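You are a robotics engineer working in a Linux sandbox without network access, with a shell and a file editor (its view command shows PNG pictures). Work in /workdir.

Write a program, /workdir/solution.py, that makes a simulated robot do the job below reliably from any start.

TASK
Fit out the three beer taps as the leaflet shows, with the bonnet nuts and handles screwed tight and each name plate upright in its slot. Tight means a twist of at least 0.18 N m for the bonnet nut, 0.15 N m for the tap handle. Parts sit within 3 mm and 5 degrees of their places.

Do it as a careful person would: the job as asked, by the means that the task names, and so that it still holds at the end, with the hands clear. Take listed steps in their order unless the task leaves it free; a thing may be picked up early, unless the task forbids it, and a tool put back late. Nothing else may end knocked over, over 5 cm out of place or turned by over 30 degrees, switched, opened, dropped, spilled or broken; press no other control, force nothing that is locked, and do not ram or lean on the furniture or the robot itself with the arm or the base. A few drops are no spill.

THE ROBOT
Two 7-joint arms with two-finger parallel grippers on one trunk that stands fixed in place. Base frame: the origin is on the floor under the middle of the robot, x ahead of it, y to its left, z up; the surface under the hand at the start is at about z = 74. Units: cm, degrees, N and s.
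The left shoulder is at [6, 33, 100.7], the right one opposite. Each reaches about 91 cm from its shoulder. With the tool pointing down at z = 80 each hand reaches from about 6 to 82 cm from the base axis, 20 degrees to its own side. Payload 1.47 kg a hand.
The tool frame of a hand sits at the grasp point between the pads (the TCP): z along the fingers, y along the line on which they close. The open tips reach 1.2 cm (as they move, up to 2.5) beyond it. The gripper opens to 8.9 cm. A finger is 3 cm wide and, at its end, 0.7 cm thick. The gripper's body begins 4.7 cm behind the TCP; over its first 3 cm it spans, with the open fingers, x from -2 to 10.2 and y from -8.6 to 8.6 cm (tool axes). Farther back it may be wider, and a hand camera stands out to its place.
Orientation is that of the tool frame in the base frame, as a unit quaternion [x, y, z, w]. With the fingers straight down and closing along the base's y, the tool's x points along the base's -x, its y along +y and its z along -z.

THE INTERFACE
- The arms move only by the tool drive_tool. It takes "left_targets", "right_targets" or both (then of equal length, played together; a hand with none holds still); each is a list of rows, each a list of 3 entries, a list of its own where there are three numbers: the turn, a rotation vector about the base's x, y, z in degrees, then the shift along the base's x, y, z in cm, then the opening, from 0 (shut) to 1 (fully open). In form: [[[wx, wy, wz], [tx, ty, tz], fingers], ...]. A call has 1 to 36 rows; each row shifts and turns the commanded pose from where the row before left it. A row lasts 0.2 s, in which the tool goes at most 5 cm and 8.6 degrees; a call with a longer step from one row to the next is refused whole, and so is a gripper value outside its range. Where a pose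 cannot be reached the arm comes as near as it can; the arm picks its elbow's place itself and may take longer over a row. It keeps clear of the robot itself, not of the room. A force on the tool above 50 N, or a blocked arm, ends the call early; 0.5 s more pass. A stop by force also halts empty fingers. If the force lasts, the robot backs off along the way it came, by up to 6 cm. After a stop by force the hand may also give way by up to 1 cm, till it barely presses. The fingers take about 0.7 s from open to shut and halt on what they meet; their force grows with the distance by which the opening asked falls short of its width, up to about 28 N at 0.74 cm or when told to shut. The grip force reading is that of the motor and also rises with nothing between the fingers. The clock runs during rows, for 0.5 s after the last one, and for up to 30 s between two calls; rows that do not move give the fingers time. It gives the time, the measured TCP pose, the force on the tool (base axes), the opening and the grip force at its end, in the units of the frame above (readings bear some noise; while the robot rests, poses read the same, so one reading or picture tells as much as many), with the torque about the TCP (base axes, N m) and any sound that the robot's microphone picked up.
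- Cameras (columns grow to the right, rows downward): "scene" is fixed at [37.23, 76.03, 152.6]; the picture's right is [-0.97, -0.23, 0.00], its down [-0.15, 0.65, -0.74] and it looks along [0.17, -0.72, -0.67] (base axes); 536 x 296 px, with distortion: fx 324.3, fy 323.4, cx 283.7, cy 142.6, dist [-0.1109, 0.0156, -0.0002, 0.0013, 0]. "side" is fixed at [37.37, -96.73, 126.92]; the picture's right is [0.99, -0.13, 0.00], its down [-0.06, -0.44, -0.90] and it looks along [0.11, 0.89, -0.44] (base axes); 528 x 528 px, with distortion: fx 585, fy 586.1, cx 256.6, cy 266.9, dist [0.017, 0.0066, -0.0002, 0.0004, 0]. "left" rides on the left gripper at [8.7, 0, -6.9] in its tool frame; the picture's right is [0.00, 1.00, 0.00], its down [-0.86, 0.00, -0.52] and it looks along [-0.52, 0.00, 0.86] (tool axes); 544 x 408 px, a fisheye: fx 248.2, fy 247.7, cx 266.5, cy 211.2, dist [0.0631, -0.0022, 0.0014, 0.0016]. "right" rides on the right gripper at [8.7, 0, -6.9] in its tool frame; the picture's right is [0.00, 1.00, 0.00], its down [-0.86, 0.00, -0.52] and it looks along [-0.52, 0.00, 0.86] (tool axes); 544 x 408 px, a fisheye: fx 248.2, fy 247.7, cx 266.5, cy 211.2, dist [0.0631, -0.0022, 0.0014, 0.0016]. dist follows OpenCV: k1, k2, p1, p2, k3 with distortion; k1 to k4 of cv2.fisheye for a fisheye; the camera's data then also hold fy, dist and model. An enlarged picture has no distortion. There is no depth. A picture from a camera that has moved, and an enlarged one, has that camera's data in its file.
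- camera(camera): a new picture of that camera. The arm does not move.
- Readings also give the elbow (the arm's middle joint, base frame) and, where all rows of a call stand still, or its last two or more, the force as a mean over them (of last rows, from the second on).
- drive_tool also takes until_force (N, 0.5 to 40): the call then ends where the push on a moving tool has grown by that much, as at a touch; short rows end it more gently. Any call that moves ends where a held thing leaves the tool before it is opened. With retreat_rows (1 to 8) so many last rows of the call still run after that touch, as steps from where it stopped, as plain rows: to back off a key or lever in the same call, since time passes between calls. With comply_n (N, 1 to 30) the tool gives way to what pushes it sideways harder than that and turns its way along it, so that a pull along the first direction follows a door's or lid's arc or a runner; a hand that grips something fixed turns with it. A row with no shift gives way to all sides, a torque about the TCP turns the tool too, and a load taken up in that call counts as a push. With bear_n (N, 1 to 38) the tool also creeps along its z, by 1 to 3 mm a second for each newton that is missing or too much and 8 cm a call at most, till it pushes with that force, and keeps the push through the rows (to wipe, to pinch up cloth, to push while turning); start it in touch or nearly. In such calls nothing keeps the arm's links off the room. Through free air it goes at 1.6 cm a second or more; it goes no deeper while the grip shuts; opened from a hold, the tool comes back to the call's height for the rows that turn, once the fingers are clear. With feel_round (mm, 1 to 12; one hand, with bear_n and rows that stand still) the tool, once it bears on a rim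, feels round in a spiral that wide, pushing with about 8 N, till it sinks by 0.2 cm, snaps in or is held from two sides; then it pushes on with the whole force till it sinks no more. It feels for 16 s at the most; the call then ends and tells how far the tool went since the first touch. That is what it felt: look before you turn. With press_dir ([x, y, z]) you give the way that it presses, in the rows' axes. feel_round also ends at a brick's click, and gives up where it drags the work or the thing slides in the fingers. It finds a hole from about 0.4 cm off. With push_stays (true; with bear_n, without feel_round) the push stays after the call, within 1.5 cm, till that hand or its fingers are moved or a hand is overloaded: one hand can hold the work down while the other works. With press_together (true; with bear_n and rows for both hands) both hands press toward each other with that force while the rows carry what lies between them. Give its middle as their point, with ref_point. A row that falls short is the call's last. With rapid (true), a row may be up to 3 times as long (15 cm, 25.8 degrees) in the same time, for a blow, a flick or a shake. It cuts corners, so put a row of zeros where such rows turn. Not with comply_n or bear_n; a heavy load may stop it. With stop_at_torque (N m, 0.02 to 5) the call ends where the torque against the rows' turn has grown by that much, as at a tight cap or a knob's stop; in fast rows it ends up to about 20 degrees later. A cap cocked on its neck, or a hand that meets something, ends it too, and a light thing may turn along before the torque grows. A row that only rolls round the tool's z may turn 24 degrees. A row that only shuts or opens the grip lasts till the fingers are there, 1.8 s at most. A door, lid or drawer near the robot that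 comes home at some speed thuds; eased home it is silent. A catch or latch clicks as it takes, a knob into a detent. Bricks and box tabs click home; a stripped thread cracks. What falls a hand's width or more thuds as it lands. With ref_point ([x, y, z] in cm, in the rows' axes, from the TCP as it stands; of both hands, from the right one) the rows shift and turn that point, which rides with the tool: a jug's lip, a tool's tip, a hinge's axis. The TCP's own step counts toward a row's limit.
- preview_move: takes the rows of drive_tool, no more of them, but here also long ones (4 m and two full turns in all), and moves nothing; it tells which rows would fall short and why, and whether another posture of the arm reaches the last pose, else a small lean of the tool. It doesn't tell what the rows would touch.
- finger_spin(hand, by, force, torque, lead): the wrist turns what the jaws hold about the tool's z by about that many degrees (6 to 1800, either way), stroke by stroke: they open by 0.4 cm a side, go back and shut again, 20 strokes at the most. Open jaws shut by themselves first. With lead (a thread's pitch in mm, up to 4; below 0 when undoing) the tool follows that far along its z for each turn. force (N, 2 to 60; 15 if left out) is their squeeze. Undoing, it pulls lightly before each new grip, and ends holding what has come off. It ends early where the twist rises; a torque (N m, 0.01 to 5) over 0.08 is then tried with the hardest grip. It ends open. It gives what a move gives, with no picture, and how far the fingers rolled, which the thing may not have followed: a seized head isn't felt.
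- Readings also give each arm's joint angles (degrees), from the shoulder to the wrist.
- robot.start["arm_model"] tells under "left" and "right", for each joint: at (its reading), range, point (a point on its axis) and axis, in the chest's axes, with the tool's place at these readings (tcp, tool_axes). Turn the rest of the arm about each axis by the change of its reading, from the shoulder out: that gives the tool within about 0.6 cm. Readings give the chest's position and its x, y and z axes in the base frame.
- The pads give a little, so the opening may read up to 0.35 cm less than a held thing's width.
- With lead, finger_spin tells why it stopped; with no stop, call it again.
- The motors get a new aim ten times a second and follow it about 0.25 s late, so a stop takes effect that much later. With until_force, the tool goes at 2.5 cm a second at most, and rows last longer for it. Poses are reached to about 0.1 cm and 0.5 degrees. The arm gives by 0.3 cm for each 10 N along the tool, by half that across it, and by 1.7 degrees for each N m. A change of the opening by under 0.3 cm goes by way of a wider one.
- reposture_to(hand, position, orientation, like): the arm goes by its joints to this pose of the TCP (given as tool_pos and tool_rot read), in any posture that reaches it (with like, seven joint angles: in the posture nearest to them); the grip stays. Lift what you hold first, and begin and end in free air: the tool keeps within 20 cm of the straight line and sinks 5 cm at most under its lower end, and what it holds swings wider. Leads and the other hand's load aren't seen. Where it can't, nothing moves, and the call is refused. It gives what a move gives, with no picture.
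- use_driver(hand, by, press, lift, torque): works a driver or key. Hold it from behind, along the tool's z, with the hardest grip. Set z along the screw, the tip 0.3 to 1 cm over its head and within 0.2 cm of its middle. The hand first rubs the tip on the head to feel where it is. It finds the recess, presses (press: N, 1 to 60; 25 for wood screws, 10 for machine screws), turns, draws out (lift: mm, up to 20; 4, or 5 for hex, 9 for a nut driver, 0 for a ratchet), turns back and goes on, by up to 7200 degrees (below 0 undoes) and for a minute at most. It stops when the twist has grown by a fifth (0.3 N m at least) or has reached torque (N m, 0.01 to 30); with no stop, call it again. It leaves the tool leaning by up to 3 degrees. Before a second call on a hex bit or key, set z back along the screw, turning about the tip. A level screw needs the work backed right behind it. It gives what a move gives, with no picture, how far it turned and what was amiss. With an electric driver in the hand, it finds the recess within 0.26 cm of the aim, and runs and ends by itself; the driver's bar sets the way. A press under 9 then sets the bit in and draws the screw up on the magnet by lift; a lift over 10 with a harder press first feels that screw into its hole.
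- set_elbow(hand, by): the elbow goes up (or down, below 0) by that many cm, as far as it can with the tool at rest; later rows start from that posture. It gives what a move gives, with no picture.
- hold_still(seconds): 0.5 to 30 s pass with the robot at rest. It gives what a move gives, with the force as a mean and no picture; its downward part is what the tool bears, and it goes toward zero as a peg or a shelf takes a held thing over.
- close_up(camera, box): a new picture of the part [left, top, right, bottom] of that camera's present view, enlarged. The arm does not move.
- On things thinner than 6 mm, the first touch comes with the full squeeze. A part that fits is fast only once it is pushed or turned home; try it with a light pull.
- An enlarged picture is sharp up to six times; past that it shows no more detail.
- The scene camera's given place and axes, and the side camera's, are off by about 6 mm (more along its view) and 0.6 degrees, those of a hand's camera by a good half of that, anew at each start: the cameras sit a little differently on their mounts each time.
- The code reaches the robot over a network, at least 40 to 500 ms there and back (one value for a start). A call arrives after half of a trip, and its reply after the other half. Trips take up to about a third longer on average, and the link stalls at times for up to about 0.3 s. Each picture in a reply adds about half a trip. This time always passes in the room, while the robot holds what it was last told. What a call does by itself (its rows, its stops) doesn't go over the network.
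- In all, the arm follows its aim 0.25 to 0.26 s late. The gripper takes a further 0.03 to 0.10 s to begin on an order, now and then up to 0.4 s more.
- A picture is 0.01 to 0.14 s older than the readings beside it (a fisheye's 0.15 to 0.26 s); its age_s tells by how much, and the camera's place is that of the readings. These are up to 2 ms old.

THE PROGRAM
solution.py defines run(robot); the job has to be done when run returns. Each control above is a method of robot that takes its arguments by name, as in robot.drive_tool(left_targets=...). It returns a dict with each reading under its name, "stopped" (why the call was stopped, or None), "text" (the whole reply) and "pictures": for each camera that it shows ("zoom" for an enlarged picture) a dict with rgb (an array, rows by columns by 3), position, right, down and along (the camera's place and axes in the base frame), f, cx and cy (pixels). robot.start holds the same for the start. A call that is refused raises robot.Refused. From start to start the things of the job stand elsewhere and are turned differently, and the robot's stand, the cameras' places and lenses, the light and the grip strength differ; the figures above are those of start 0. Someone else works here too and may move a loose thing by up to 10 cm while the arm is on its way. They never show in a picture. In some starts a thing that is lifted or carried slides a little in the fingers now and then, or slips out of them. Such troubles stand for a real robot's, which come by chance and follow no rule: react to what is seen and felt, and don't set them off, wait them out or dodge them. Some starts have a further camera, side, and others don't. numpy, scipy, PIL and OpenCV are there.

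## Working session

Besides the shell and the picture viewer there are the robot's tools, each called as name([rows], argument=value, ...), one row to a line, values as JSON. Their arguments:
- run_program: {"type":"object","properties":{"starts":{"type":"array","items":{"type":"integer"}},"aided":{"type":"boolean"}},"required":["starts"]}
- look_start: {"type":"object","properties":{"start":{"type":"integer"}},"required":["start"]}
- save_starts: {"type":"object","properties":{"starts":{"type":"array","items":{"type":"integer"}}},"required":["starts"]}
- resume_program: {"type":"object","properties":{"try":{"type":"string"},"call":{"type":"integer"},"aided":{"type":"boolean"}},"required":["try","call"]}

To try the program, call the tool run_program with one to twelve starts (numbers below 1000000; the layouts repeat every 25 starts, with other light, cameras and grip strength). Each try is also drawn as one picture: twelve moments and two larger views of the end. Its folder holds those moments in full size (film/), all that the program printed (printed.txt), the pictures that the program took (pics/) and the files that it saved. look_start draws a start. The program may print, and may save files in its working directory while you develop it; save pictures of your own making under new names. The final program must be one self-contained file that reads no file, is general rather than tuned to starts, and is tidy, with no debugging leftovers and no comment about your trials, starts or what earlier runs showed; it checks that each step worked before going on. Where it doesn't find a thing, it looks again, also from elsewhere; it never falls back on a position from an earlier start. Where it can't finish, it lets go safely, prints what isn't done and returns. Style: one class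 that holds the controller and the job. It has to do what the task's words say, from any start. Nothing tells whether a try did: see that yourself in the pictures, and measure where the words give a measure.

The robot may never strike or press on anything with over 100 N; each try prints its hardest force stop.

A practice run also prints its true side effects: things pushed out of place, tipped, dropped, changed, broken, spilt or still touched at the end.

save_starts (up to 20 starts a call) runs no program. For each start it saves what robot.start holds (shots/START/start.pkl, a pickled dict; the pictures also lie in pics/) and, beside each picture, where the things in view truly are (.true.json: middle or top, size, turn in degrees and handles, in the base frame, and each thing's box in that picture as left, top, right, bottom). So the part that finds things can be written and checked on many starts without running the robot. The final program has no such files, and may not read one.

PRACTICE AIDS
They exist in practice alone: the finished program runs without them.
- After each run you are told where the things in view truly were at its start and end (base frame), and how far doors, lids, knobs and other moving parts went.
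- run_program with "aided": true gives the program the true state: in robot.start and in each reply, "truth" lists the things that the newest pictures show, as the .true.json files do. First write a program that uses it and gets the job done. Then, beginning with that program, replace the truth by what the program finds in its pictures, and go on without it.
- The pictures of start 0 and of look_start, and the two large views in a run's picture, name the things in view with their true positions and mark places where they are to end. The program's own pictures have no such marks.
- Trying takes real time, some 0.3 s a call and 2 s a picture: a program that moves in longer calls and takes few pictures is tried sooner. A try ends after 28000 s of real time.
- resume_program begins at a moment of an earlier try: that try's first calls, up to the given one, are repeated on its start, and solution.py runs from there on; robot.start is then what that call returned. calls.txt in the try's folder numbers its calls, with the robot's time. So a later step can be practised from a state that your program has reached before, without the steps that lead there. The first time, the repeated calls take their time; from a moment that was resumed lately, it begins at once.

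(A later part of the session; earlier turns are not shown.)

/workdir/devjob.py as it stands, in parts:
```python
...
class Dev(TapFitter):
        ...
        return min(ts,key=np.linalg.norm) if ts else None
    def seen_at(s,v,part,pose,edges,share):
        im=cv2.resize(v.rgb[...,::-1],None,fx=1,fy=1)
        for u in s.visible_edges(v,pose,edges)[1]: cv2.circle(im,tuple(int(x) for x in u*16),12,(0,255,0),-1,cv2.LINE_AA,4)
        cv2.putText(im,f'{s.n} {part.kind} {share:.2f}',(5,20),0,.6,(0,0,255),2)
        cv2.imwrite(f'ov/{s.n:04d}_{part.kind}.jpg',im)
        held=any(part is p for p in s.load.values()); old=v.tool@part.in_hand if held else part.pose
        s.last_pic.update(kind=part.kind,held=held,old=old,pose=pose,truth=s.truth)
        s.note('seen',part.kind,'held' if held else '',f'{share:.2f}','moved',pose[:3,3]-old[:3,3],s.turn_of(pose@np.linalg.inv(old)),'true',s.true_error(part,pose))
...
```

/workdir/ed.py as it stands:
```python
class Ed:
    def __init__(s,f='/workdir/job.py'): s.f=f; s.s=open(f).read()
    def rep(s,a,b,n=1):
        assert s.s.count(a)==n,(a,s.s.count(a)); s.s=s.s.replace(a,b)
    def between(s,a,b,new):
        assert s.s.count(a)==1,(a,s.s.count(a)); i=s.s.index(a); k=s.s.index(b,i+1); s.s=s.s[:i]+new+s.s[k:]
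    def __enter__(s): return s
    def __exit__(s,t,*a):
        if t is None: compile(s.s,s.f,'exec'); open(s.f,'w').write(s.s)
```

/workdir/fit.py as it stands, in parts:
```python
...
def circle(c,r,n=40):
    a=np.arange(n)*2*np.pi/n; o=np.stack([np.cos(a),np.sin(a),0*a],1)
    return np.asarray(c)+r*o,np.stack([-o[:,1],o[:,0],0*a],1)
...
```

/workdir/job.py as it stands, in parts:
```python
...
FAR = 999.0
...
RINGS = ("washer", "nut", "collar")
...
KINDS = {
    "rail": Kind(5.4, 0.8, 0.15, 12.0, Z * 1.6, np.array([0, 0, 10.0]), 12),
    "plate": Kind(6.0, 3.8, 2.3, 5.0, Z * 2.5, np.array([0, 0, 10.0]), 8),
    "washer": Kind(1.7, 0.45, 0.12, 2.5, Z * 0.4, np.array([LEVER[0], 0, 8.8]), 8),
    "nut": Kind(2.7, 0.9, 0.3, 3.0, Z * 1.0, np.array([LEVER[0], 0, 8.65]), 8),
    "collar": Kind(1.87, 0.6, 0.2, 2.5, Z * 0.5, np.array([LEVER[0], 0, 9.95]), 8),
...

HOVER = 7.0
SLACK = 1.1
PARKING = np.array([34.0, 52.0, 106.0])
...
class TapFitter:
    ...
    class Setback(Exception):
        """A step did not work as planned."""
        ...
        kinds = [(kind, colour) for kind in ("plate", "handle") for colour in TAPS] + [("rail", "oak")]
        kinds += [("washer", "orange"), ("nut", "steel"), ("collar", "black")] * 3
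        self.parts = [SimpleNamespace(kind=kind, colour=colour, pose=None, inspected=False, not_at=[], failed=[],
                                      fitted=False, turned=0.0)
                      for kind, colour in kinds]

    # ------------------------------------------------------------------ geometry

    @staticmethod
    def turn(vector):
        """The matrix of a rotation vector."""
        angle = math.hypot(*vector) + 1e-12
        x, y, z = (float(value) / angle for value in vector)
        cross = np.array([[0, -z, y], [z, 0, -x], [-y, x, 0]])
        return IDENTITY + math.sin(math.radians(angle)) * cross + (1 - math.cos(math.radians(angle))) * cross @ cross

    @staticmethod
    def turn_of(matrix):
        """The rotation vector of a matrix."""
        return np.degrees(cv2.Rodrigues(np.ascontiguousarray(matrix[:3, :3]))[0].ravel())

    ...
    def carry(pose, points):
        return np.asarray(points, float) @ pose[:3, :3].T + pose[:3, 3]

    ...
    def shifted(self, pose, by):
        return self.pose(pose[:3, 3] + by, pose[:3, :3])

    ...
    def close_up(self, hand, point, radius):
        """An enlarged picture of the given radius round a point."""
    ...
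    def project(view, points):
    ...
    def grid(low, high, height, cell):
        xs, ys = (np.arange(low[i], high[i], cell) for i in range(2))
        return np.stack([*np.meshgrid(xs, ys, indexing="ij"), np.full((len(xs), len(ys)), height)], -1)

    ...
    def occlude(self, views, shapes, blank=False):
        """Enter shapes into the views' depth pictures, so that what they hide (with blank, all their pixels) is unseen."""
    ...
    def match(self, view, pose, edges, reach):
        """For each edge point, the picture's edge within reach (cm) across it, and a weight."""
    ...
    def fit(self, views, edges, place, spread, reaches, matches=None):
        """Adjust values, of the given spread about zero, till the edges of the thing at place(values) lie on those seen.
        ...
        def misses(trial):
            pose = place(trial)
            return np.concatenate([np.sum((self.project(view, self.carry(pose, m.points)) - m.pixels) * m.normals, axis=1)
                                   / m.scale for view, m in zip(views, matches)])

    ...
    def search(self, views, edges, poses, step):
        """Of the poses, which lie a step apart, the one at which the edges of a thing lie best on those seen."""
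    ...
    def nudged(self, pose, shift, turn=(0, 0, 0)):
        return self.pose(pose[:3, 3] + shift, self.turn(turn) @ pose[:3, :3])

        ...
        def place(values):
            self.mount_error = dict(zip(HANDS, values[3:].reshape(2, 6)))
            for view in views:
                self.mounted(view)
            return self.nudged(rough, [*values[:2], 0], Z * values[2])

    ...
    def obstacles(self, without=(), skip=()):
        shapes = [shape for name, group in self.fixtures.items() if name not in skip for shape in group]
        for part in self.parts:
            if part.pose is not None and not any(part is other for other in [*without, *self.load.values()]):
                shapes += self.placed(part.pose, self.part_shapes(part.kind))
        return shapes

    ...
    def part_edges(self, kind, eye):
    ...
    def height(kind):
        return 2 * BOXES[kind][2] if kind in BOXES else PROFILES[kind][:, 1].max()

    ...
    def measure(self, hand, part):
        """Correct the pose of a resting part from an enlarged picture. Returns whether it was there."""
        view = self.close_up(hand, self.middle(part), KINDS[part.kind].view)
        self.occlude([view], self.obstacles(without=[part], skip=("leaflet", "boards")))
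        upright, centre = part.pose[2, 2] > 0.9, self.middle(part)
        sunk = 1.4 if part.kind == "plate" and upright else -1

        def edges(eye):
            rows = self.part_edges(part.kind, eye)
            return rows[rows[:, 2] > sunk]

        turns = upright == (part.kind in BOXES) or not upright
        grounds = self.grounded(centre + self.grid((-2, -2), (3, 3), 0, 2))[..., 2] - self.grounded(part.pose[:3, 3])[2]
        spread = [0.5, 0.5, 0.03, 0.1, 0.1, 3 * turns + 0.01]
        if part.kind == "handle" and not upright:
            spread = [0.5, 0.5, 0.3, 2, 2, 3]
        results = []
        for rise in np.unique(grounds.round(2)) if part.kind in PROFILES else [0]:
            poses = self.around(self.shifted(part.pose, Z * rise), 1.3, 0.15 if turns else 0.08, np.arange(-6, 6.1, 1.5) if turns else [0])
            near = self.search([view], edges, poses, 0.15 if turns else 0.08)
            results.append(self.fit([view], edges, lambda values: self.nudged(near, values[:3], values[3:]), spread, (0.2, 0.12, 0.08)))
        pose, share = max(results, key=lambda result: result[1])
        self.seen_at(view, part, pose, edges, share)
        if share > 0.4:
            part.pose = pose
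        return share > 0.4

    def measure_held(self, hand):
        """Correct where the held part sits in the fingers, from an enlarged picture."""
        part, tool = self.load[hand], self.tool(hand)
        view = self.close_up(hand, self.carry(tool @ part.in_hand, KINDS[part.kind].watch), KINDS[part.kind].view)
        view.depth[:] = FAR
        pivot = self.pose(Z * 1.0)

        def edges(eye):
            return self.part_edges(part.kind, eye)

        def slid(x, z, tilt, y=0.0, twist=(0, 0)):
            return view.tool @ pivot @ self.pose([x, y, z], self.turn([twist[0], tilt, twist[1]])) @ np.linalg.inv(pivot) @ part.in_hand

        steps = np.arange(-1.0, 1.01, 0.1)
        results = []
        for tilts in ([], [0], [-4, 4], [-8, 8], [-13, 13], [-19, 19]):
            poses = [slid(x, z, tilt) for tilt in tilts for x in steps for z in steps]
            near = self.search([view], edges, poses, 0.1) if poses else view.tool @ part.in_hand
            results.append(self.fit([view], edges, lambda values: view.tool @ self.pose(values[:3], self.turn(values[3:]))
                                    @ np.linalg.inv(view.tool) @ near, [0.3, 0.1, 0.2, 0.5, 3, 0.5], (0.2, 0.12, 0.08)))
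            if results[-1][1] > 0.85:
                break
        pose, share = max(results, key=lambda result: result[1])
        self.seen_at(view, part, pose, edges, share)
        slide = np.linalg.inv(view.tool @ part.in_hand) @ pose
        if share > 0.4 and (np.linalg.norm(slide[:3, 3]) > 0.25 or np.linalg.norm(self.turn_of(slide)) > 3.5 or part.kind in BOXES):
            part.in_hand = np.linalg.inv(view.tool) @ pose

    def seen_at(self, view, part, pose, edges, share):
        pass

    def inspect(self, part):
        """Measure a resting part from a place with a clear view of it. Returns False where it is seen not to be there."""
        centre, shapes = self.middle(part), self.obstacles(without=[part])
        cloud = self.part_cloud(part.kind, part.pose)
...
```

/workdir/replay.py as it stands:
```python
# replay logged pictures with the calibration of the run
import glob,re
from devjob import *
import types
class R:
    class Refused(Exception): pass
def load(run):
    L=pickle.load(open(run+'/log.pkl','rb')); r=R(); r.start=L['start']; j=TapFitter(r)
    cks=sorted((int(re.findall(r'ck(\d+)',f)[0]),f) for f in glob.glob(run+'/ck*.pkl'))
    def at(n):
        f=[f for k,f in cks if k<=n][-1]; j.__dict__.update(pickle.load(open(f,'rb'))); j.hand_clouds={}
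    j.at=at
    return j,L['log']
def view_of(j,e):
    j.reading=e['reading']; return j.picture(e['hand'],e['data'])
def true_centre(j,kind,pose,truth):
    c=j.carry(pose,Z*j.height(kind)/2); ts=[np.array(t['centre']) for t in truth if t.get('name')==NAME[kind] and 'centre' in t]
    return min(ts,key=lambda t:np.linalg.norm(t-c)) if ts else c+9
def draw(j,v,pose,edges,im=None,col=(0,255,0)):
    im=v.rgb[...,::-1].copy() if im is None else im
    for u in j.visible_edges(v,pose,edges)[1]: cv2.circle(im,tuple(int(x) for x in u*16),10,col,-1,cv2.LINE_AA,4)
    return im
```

View /workdir/pics/m.png

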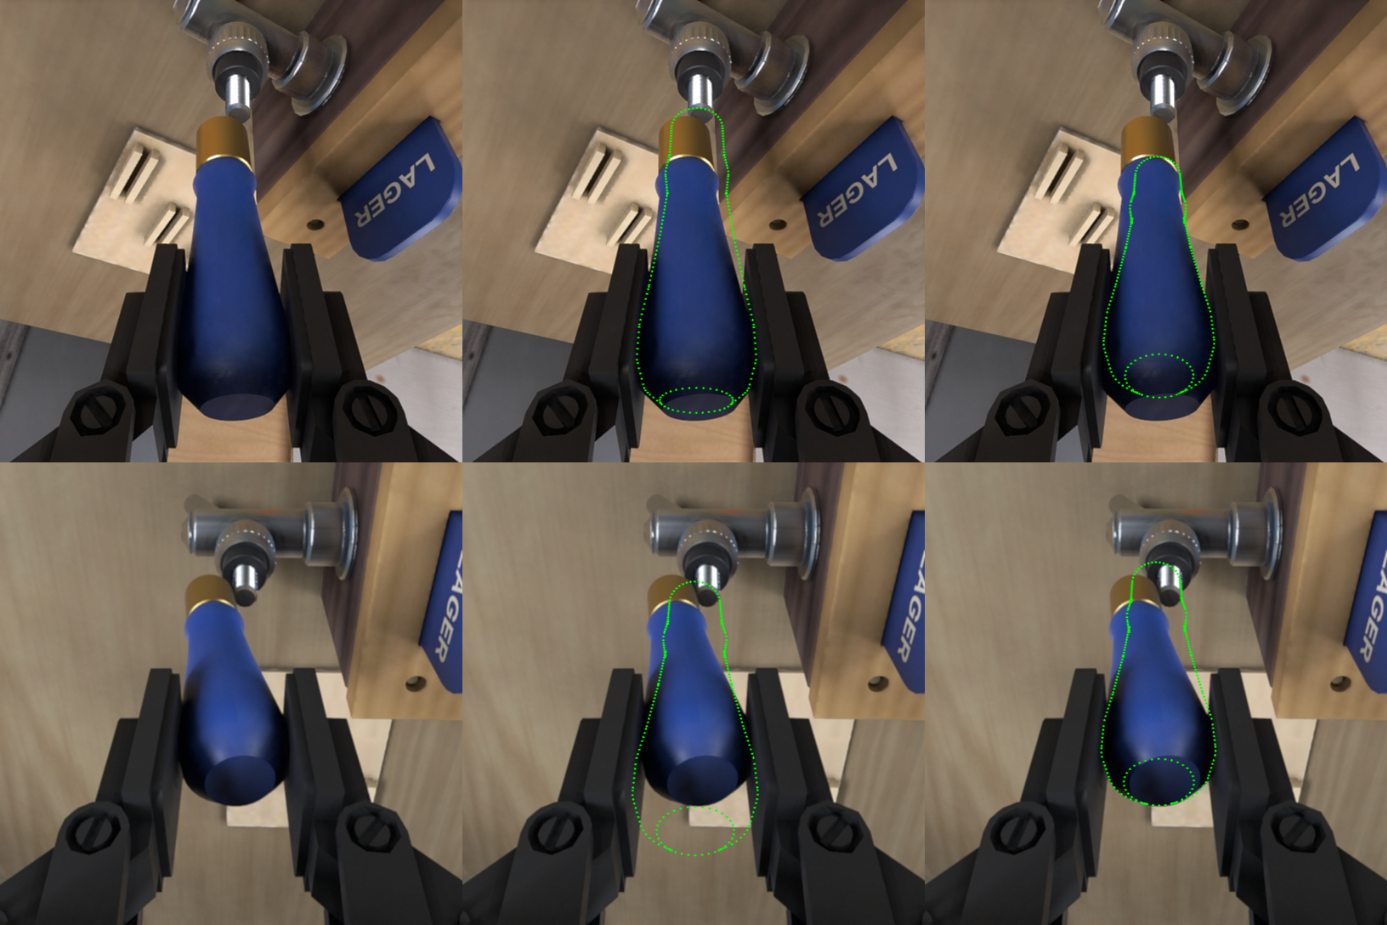

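```bash
cd /workdir && cat > e.py <<'EOF'
from ed import Ed
with Ed() as e:
    e.rep('''        Returns its pose and the share of its edges that the pictures bear out."""''',
          '''        Returns its pose and the share of its edges that the pictures bear out, along or across the thing, whichever is less."""''')
    e.rep('''        return place(values), np.sum(strengths * (np.abs(misses(values)) < 0.06)) / max(len(strengths), 20)
''','''        borne_out, normals = strengths * (np.abs(misses(values)) < 0.06), np.vstack([m.normals for m in matches])
        along = np.abs(normals @ np.linalg.eigh(normals.T @ normals)[1][:, 1]) > 0.7
        return place(values), min(borne_out[group].sum() / max(group.sum(), 10) for group in (along, ~along))
''')
EOF
python e.py; cat > t22.py <<'EOF'
from replay import *
from collections import defaultdict
D=defaultdict(list)
for run in sorted(glob.glob('runs/024_start*')):
    j,L=load(run); txt=open(run+'/log.txt').read()
    for e in L:
        if 'kind' not in e: continue
        j.at(e['n']); v=view_of(j,e); k=e['kind']
        conf=bool(re.search(r'#(%d|%d|%d) \S+ (put|spin)'%(e['n']-3,e['n']-2,e['n']-1),txt))
        sunk=1.4 if k=='plate' and not e['held'] and not conf and e['pose'][2,2]>.9 else -1
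        def ed(eye):
            r=j.part_edges(k,eye); return r[r[:,2]>sunk]
        if e['held']:
            if k!='rail': v.depth[:]=FAR
        else:
            me=min((p for p in j.parts if p.kind==k and p.pose is not None),key=lambda p:np.linalg.norm(p.pose[:3,3]-e['old'][:3,3]),default=None)
            j.occlude([v],j.obstacles(without=[me],skip=('leaflet','boards')))
        pose,share=j.fit([v],ed,lambda x:j.nudged(e['pose'],x[:3],x[3:]),[.01]*6,(0.08,))
        err=np.linalg.norm((true_centre(j,k,pose,e['truth'])-j.carry(pose,Z*j.height(k)/2))[:2])
        D[k,'held' if e['held'] else 'confirm' if conf else 'rest'].append((round(float(share),2),round(float(err),2),run[14:],e['n']))
for k in sorted(D):
    good=sorted(x for x in D[k] if x[1]<.35); bad=[x for x in D[k] if x[1]>=.35]
    print(k,len(good),[x[0] for x in good[:7]],good[0][2:],'med',np.median([x[0] for x in good]),'\n      BAD',bad)
EOF
time python t22.py
```

```text
('collar', 'confirm') 24 [0.76, 0.77, 0.81, 0.88, 0.89, 0.91, 0.91] ('19', 400) med 0.95 
      BAD []
('collar', 'held') 25 [0.88, 0.9, 0.91, 0.91, 0.93, 0.94, 0.94] ('5', 464) med 0.96 
      BAD []
('collar', 'rest') 31 [0.82, 0.93, 0.94, 0.96, 0.96, 0.97, 0.97] ('10', 402) med 0.99 
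      BAD [(0.0, 24.85, '19', 55)]
('handle', 'confirm') 43 [0.84, 0.87, 0.87, 0.88, 0.88, 0.89, 0.89] ('24', 427) med 0.93 
      BAD [(0.3, 8.32, '10', 467), (0.12, 10.07, '24', 489)]
('handle', 'held') 29 [0.77, 0.78, 0.85, 0.86, 0.91, 0.92, 0.93] ('1', 49) med 0.95 
      BAD [(0.56, 1.49, '24', 482), (0.42, 0.4, '5', 566)]
('handle', 'rest') 43 [0.41, 0.45, 0.48, 0.74, 0.77, 0.79, 0.83] ('5', 59) med 0.94 
      BAD [(0.81, 0.4, '10', 98)]
('nut', 'confirm') 48 [0.66, 0.68, 0.69, 0.7, 0.71, 0.71, 0.73] ('5', 372) med 0.78 
      BAD []
('nut', 'held') 25 [0.82, 0.83, 0.84, 0.84, 0.85, 0.85, 0.85] ('18', 370) med 0.88 
      BAD []
('nut', 'rest') 30 [0.0, 0.69, 0.73, 0.74, 0.77, 0.77, 0.78] ('24', 181) med 0.8 
      BAD [(0.02, 3.77, '5', 256), (0.01, 3.58, '5', 259)]
('plate', 'confirm') 21 [0.54, 0.87, 0.88, 0.91, 0.91, 0.91, 0.92] ('5', 180) med 0.94 
      BAD []
('plate', 'held') 41 [0.93, 0.95, 0.96, 0.96, 0.96, 0.96, 0.96] ('12', 375) med 0.97 
      BAD []
('plate', 'rest') 42 [0.0, 0.0, 0.3, 0.4, 0.48, 0.6, 0.68] ('12', 298) med 0.965 
      BAD [(0.62, 0.43, '12', 178), (1.0, 0.35, '12', 300), (0.21, 0.57, '12', 500), (0.31, 0.57, '12', 511), (0.14, 2.07, '12', 516), (0.42, 0.39, '14', 142)]
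('rail', 'confirm') 7 [0.49, 0.63, 0.63, 0.7, 0.87, 0.88, 0.93] ('5', 55) med 0.7 
      BAD [(0.25, 3.7, '12', 89)]
('rail', 'held') 7 [0.54, 0.71, 0.71, 0.77, 0.82, 0.95, 0.98] ('1', 63) med 0.77 
      BAD [(0.09, 2.53, '12', 82)]
('rail', 'rest') 17 [0.61, 0.63, 0.73, 0.75, 0.78, 0.85, 0.91] ('18', 141) med 0.92 
      BAD [(0.12, 3.46, '12', 75)]
('washer', 'confirm') 24 [0.92, 0.95, 0.95, 0.96, 0.97, 0.98, 1.0] ('12', 576) med 1.0 
      BAD []
('washer', 'held') 26 [0.82, 0.86, 0.86, 0.87, 0.89, 0.91, 0.91] ('1', 139) med 0.93 
      BAD []
('washer', 'rest') 36 [0.91, 0.96, 0.98, 0.98, 0.98, 0.98, 1.0] ('14', 172) med 1.0 
      BAD [(0.0, 1.75, '12', 541), (0.0, 1.89, '12', 546), (0.0, 6.86, '19', 108), (0.0, 1.94, '19', 203), (0.0, 12.08, '5', 108)]
real	0m17.948s
user	0m14.715s
sys	0m3.304s
```

```bash
cd /workdir && cat > t23.py <<'EOF'
from replay import *
ims=[]
for run,n in (('5',55),('1',63),('18',141),('19',None),('24',None),('14',None)):
    j,L=load('runs/024_start'+run); e=[e for e in L if e['n']==n or (n is None and e.get('kind')=='rail')][-1]; j.at(e['n']); v=view_of(j,e)
    ed=lambda eye:j.part_edges('rail',eye)
    m=j.match(v,e['pose'],ed,.08); px=j.project(v,j.carry(e['pose'],m.points)); miss=np.sum((px-m.pixels)*m.normals,1)/m.scale
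    im=cv2.resize(v.rgb[...,::-1],None,fx=1,fy=1)
    for u,w,d in zip(px,m.weights,miss): cv2.circle(im,tuple(int(x) for x in u*16),14,(0,255,0) if w>.5 and abs(d)<.06 else (0,0,255) if w<=.5 else (255,0,255),-1,cv2.LINE_AA,4)
    ims.append(im)
cv2.imwrite('pics/m.png',cv2.resize(np.vstack([np.hstack(ims[:3]),np.hstack(ims[3:])]),None,fx=.9,fy=.9))
EOF
python t23.py
```

```text
(no output)
```

View /workdir/pics/m.png

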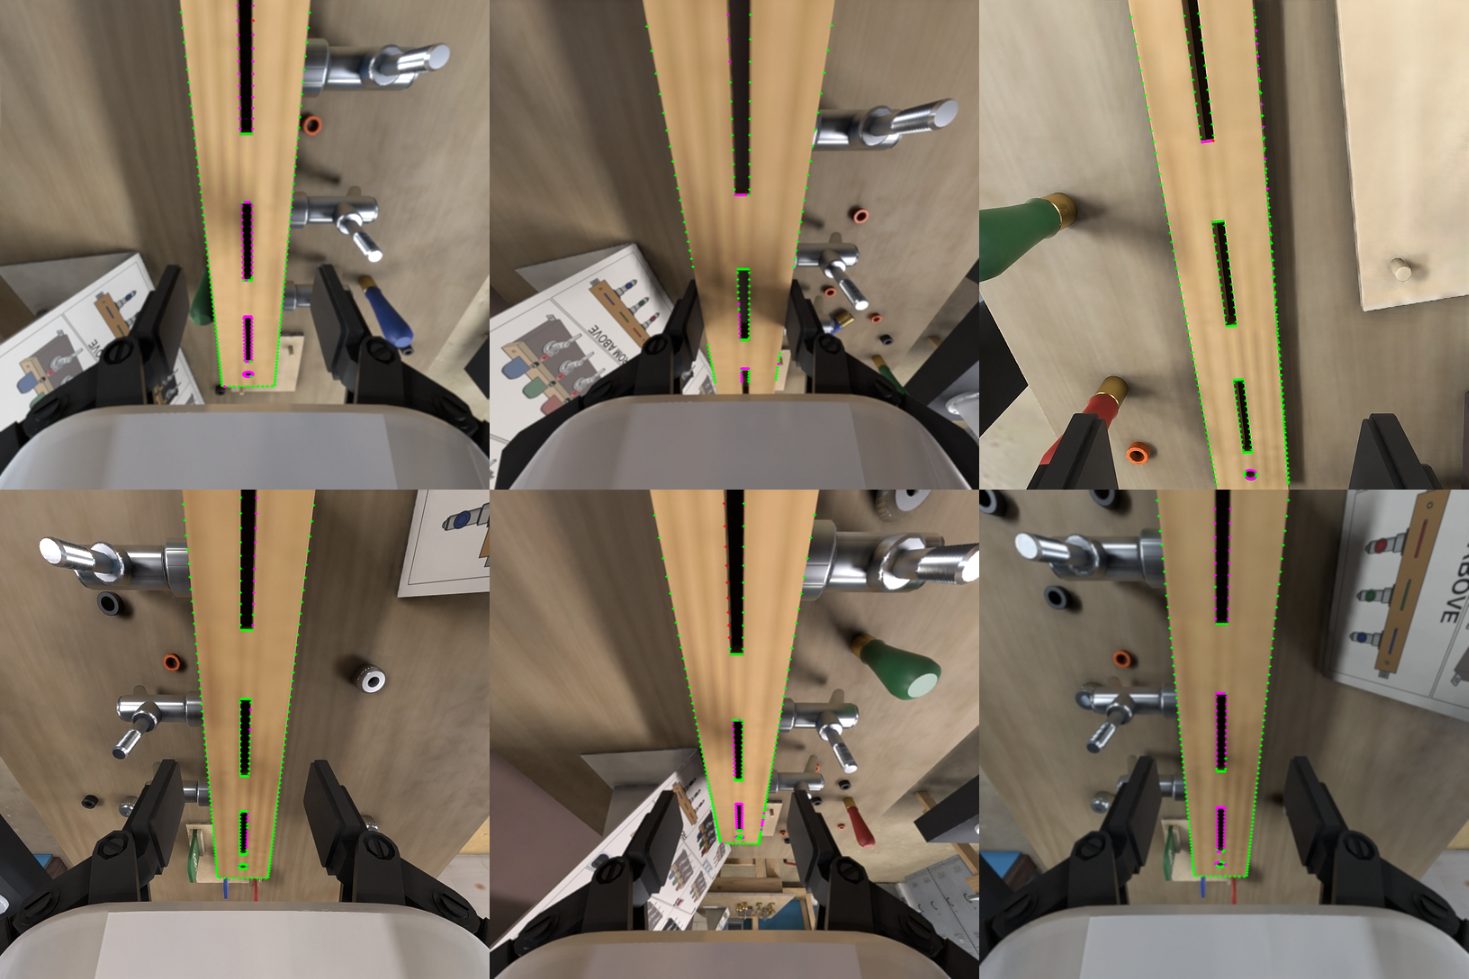

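```bash
cd /workdir && cat > e.py <<'EOF'
from ed import Ed
with Ed() as e:
    e.rep('''        borne_out, normals = strengths * (np.abs(misses(values)) < 0.06), np.vstack([m.normals for m in matches])
''','''        borne_out = strengths * (np.abs(misses(values)) < 0.045 + 1.3 / np.concatenate([m.scale for m in matches]))
        normals = np.vstack([m.normals for m in matches])
''')
    e.between('''    def measure_held(self, hand):''','''    def seen_at(''','''    def measure_held(self, hand):
        """Find in an enlarged picture how the held part sits in the fingers. Returns by how much that has changed."""
        part, tool = self.load[hand], self.tool(hand)
        view = self.close_up(hand, self.carry(tool @ part.in_hand, KINDS[part.kind].watch), KINDS[part.kind].view)
        if part.kind != "rail":
            view.depth[:] = FAR
        edges, known = self.edges_of(part.kind), tool @ part.in_hand
        pads = self.shifted(tool, self.carry(known, Z * KINDS[part.kind].hold) - tool[:3, 3])

        def slid(pose, shift, turn):
            return pads @ self.pose(shift, self.turn(turn)) @ np.linalg.inv(pads) @ pose

        def refined(near):
            spread = [0.3, 0.1, 0.2, 3 if part.kind == "handle" else 0.5, 3, 0.5]
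            return self.fit([view], edges, lambda values: slid(near, values[:3], values[3:]), spread, (0.2, 0.12, 0.08))

        pose, share = refined(known)
        shifts = self.grid((-1.6, -1.6), (1.61, 1.61), 0, 0.13).reshape(-1, 3)[:, [0, 2, 1]] @ tool[:3, :3].T
        leans = (0, 4, -4, 8, -8, 13, -13) if part.kind == "handle" else (0,)
        for turn in sorted(itertools.product(leans, (0, 5, -5, 10, -10, 16, -16, 23, -23), (0,)), key=np.linalg.norm):
            if share < 0.8:
                turned = slid(known, 0 * Z, turn)
                near = self.search([view], edges, [self.shifted(turned, shift) for shift in shifts], 0.13)
                pose, share = max((pose, share), refined(near), key=lambda result: result[1])
        self.seen_at(view, part, pose, edges, share)
        if share < SURE:
            raise self.Setback("the %s is not seen in the fingers" % part.kind)
        slide = np.linalg.inv(known) @ pose
        change = max(np.linalg.norm(slide[:3, 3]), np.linalg.norm(self.turn_of(slide)) / 14)
        if change > 0.25 or part.kind not in RINGS:
            part.in_hand = np.linalg.inv(tool) @ pose
        return change

''')
    e.rep('''    @staticmethod
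    def height(kind):''','''    def edges_of(self, kind, above=-1.0):
        """A function that gives the edges of a part, as far as they lie above a height on it, for an eye."""
        def edges(eye):
            rows = self.part_edges(kind, eye)
            return rows[rows[:, 2] > above]
        return edges

    @staticmethod
    def height(kind):''')
    e.rep('''        sunk = 1.4 if part.kind == "plate" and upright else -1

        def edges(eye):
            rows = self.part_edges(part.kind, eye)
            return rows[rows[:, 2] > sunk]

''','''        edges = self.edges_of(part.kind, 1.4 if part.kind == "plate" and upright else -1)
''')
    e.rep('''        if share > 0.4:
            part.pose = pose
        return share > 0.4''','''        if share > SURE:
            part.pose = pose
        return share > SURE''')
    e.rep('''HOVER = 7.0
''','''# The share of a part's edges that a picture has to bear out.
SURE = 0.6

HOVER = 7.0
''')
EOF
python e.py; python t22.py; cat > t24.py <<'EOF'
from replay import *
for run in sorted(glob.glob('runs/024_start*')):
    j,L=load(run); txt=open(run+'/log.txt').read()
    for e in L:
        if e.get('kind')!='handle' or not e['held']: continue
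        j.at(e['n']); v=view_of(j,e); j.close_up=lambda *a:v
        p=SimpleNamespace(kind='handle',in_hand=np.linalg.inv(v.tool)@e['old']); j.load={e['hand']:p}; out=[]
        j.seen_at=lambda v,part,pose,edges,share: out.extend([pose,share]); t=time.time()
        try: ch=j.measure_held(e['hand'])
        except j.Setback: ch=-1
        m=re.search(r'#\d+ \S+ put handle (.*)',txt[txt.index('#%d t'%e['n']):][:3000])
        print(run[14:],e['n'],f'{out[1]:.2f} ch {ch:.2f} {time.time()-t:.1f}s','foot',out[0][:3,3]-e['old'][:3,3],'tilt',np.degrees(np.arccos(out[0][2,2])).round(1),'err',true_centre(j,'handle',out[0],e['truth'])-j.carry(out[0],Z*4.75),'put',m and m[1])
EOF
python t24.py
```

```text
('collar', 'confirm') 24 [0.76, 0.77, 0.81, 0.88, 0.89, 0.89, 0.89] ('19', 400) med 0.95 
      BAD []
('collar', 'held') 25 [0.86, 0.89, 0.9, 0.91, 0.92, 0.92, 0.92] ('5', 464) med 0.95 
      BAD []
('collar', 'rest') 31 [0.82, 0.94, 0.95, 0.96, 0.96, 0.97, 0.97] ('10', 402) med 1.0 
      BAD [(0.0, 24.85, '19', 55)]
('handle', 'confirm') 43 [0.86, 0.88, 0.88, 0.89, 0.91, 0.91, 0.91] ('24', 427) med 0.96 
      BAD [(0.34, 8.32, '10', 467), (0.17, 10.07, '24', 489)]
('handle', 'held') 29 [0.88, 0.88, 0.92, 0.95, 0.95, 0.96, 0.96] ('1', 49) med 0.98 
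      BAD [(0.63, 1.49, '24', 482), (0.48, 0.4, '5', 566)]
('handle', 'rest') 43 [0.5, 0.52, 0.57, 0.78, 0.79, 0.83, 0.86] ('5', 59) med 0.96 
      BAD [(0.85, 0.4, '10', 98)]
('nut', 'confirm') 48 [0.66, 0.66, 0.69, 0.7, 0.71, 0.71, 0.73] ('5', 285) med 0.77 
      BAD []
('nut', 'held') 25 [0.82, 0.82, 0.83, 0.83, 0.84, 0.84, 0.84] ('18', 370) med 0.88 
      BAD []
('nut', 'rest') 30 [0.0, 0.69, 0.74, 0.74, 0.77, 0.77, 0.78] ('24', 181) med 0.8 
      BAD [(0.02, 3.77, '5', 256), (0.01, 3.58, '5', 259)]
('plate', 'confirm') 21 [0.54, 0.9, 0.91, 0.92, 0.92, 0.93, 0.94] ('5', 180) med 0.95 
      BAD []
('plate', 'held') 41 [0.95, 0.96, 0.96, 0.96, 0.97, 0.97, 0.97] ('10', 156) med 0.99 
      BAD []
('plate', 'rest') 42 [0.0, 0.0, 0.3, 0.4, 0.52, 0.6, 0.75] ('12', 298) med 0.98 
      BAD [(0.71, 0.43, '12', 178), (1.0, 0.35, '12', 300), (0.22, 0.57, '12', 500), (0.31, 0.57, '12', 511), (0.16, 2.07, '12', 516), (0.46, 0.39, '14', 142)]
('rail', 'confirm') 7 [0.94, 0.95, 0.97, 0.98, 1.0, 1.0, 1.0] ('10', 94) med 0.98 
      BAD [(0.48, 3.7, '12', 89)]
('rail', 'held') 7 [0.75, 0.9, 0.96, 0.97, 1.0, 1.0, 1.0] ('1', 63) med 0.97 
      BAD [(0.27, 2.53, '12', 82)]
('rail', 'rest') 17 [0.94, 0.95, 0.96, 0.98, 0.98, 0.99, 0.99] ('12', 55) med 1.0 
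      BAD [(0.26, 3.46, '12', 75)]
('washer', 'confirm') 24 [0.92, 0.95, 0.95, 0.96, 0.97, 0.98, 1.0] ('12', 576) med 1.0 
      BAD []
('washer', 'held') 26 [0.76, 0.84, 0.84, 0.86, 0.87, 0.89, 0.89] ('1', 139) med 0.91 
      BAD []
('washer', 'rest') 36 [0.91, 0.96, 0.98, 0.98, 0.98, 0.98, 1.0] ('14', 172) med 1.0 
      BAD [(0.0, 1.75, '12', 541), (0.0, 1.89, '12', 546), (0.0, 6.86, '19', 108), (0.0, 1.94, '19', 203), (0.0, 12.08, '5', 108)]
1 49 0.87 ch 0.27 0.1s foot [0.09 0.2  0.15] tilt 90.5 err [-0.   -0.12  0.08] put None
1 378 0.99 ch 0.12 0.0s foot [-0.05  0.1  -0.05] tilt 0.4 err [ 0.02 -0.12 -0.04] put [ 0.02  0.07 -0.01]
1 421 0.96 ch 0.14 0.0s foot [-0.02 -0.01 -0.14] tilt 0.8 err [0.04 0.21 0.14] put [ 0.06  0.   -0.1 ]
1 466 0.97 ch 0.10 0.0s foot [-0.05  0.04 -0.02] tilt 0.8 err [0.   0.1  0.09] put [ 0.15 -0.02 -0.12]
10 109 0.92 ch 0.41 0.1s foot [ 0.13 -0.17  0.35] tilt 86.2 err [-0.04  0.16 -0.02] put None
10 459 0.95 ch 0.08 0.0s foot [-0.04  0.06  0.03] tilt 0.9 err [-0.04  0.08  0.18] put [-0.5  -1.05 -0.86]
10 544 0.80 ch 0.16 0.0s foot [ 0.12 -0.02 -0.02] tilt 2.3 err [-0.31  0.02 -0.29] put [ 0.2   0.08 -0.01]
12 798 0.97 ch 0.04 0.0s foot [ 0.02  0.01 -0.01] tilt 0.6 err [ 0.07 -0.1  -0.04] put [-0.06  0.07 -0.05]
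12 839 0.98 ch 0.09 0.0s foot [-0.08 -0.05 -0.03] tilt 1.0 err [-0.01  0.21  0.05] put [ 0.03 -0.06  0.03]
12 882 0.97 ch 0.08 0.0s foot [-0.02 -0.06 -0.05] tilt 0.6 err [-0.1   0.08  0.1 ] put [ 0.04 -0.05 -0.09]
14 68 0.96 ch 0.17 0.0s foot [ 0.04 -0.1  -0.12] tilt 0.6 err [-0.07  0.08  0.1 ] put None
14 414 0.99 ch 0.11 0.0s foot [-0.05 -0.06 -0.08] tilt 0.5 err [0.13 0.14 0.09] put [-0.04 -0.05 -0.05]
14 458 0.97 ch 0.05 0.0s foot [ 0.02 -0.02 -0.05] tilt 0.7 err [-0.04  0.07  0.02] put [ 0.03 -0.05 -0.02]
14 500 0.98 ch 0.13 0.0s foot [ 0.03 -0.09 -0.08] tilt 0.9 err [0.04 0.14 0.1 ] put [ 0.04 -0.05 -0.02]
18 89 1.00 ch 0.05 0.0s foot [ 0.01 -0.02 -0.04] tilt 0.2 err [ 0.08 -0.11 -0.05] put None
18 123 0.99 ch 0.04 0.0s foot [-0.01 -0.02  0.02] tilt 0.7 err [ 0.06 -0.14 -0.04] put None
18 517 0.99 ch 0.09 0.0s foot [-0.06  0.06  0.01] tilt 1.0 err [ 0.11  0.11 -0.04] put [-0.05 -0.02 -0.07]
18 562 0.99 ch 0.05 0.0s foot [-0.01 -0.02 -0.04] tilt 0.7 err [-0.    0.2   0.01] put [ 0.02 -0.04 -0.01]
18 605 0.96 ch 0.05 0.0s foot [-0.01  0.   -0.05] tilt 0.8 err [0.19 0.04 0.07] put [ 0.   -0.   -0.01]
19 425 0.96 ch 0.06 0.0s foot [ 0.04 -0.05 -0.01] tilt 0.7 err [0.08 0.1  0.05] put [ 0.06 -0.07 -0.05]
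19 467 0.98 ch 0.08 0.0s foot [ 0.01 -0.02 -0.01] tilt 1.3 err [-0.12  0.04  0.03] put [ 0.08 -0.04 -0.04]
19 508 0.98 ch 0.05 0.0s foot [-0.02  0.02 -0.03] tilt 0.7 err [0.02 0.06 0.01] put [ 0.05 -0.08 -0.02]
24 70 0.99 ch 0.06 0.0s foot [-0.01  0.05 -0.04] tilt 0.6 err [ 0.04 -0.13  0.08] put None
24 394 0.98 ch 0.06 0.0s foot [ 0.05  0.   -0.03] tilt 1.1 err [-0.03  0.17  0.05] put [ 0.03 -0.05  0.03]
24 437 0.96 ch 0.04 0.0s foot [ 0.02 -0.01 -0.03] tilt 0.1 err [-0.07  0.09  0.04] put [ 0.13 -0.18 -0.02]
24 482 0.99 ch 0.57 0.1s foot [-0.25 -0.5   0.08] tilt 3.1 err [-0.07  0.18 -0.05] put [ 0.02 -0.09 -0.28]
5 71 0.98 ch 0.07 0.0s foot [ 0.   -0.04 -0.05] tilt 0.7 err [-0.08  0.14  0.09] put None
5 90 0.96 ch 0.21 0.0s foot [-0.03  0.03 -0.21] tilt 0.1 err [-0.11 -0.11  0.23] put None
5 479 0.99 ch 0.06 0.0s foot [-0.    0.03 -0.02] tilt 0.9 err [0.12 0.07 0.02] put [-0.1  -0.04 -0.04]
5 523 0.98 ch 0.06 0.0s foot [-0.06  0.    0.01] tilt 0.5 err [-0.09 -0.06 -0.02] put [ 0.09 -0.05  0.02]
5 566 0.96 ch 1.60 0.1s foot [-0.95 -0.37 -1.23] tilt 8.3 err [0.03 0.1  0.22] put [ 0.08  0.08 -0.37]
```

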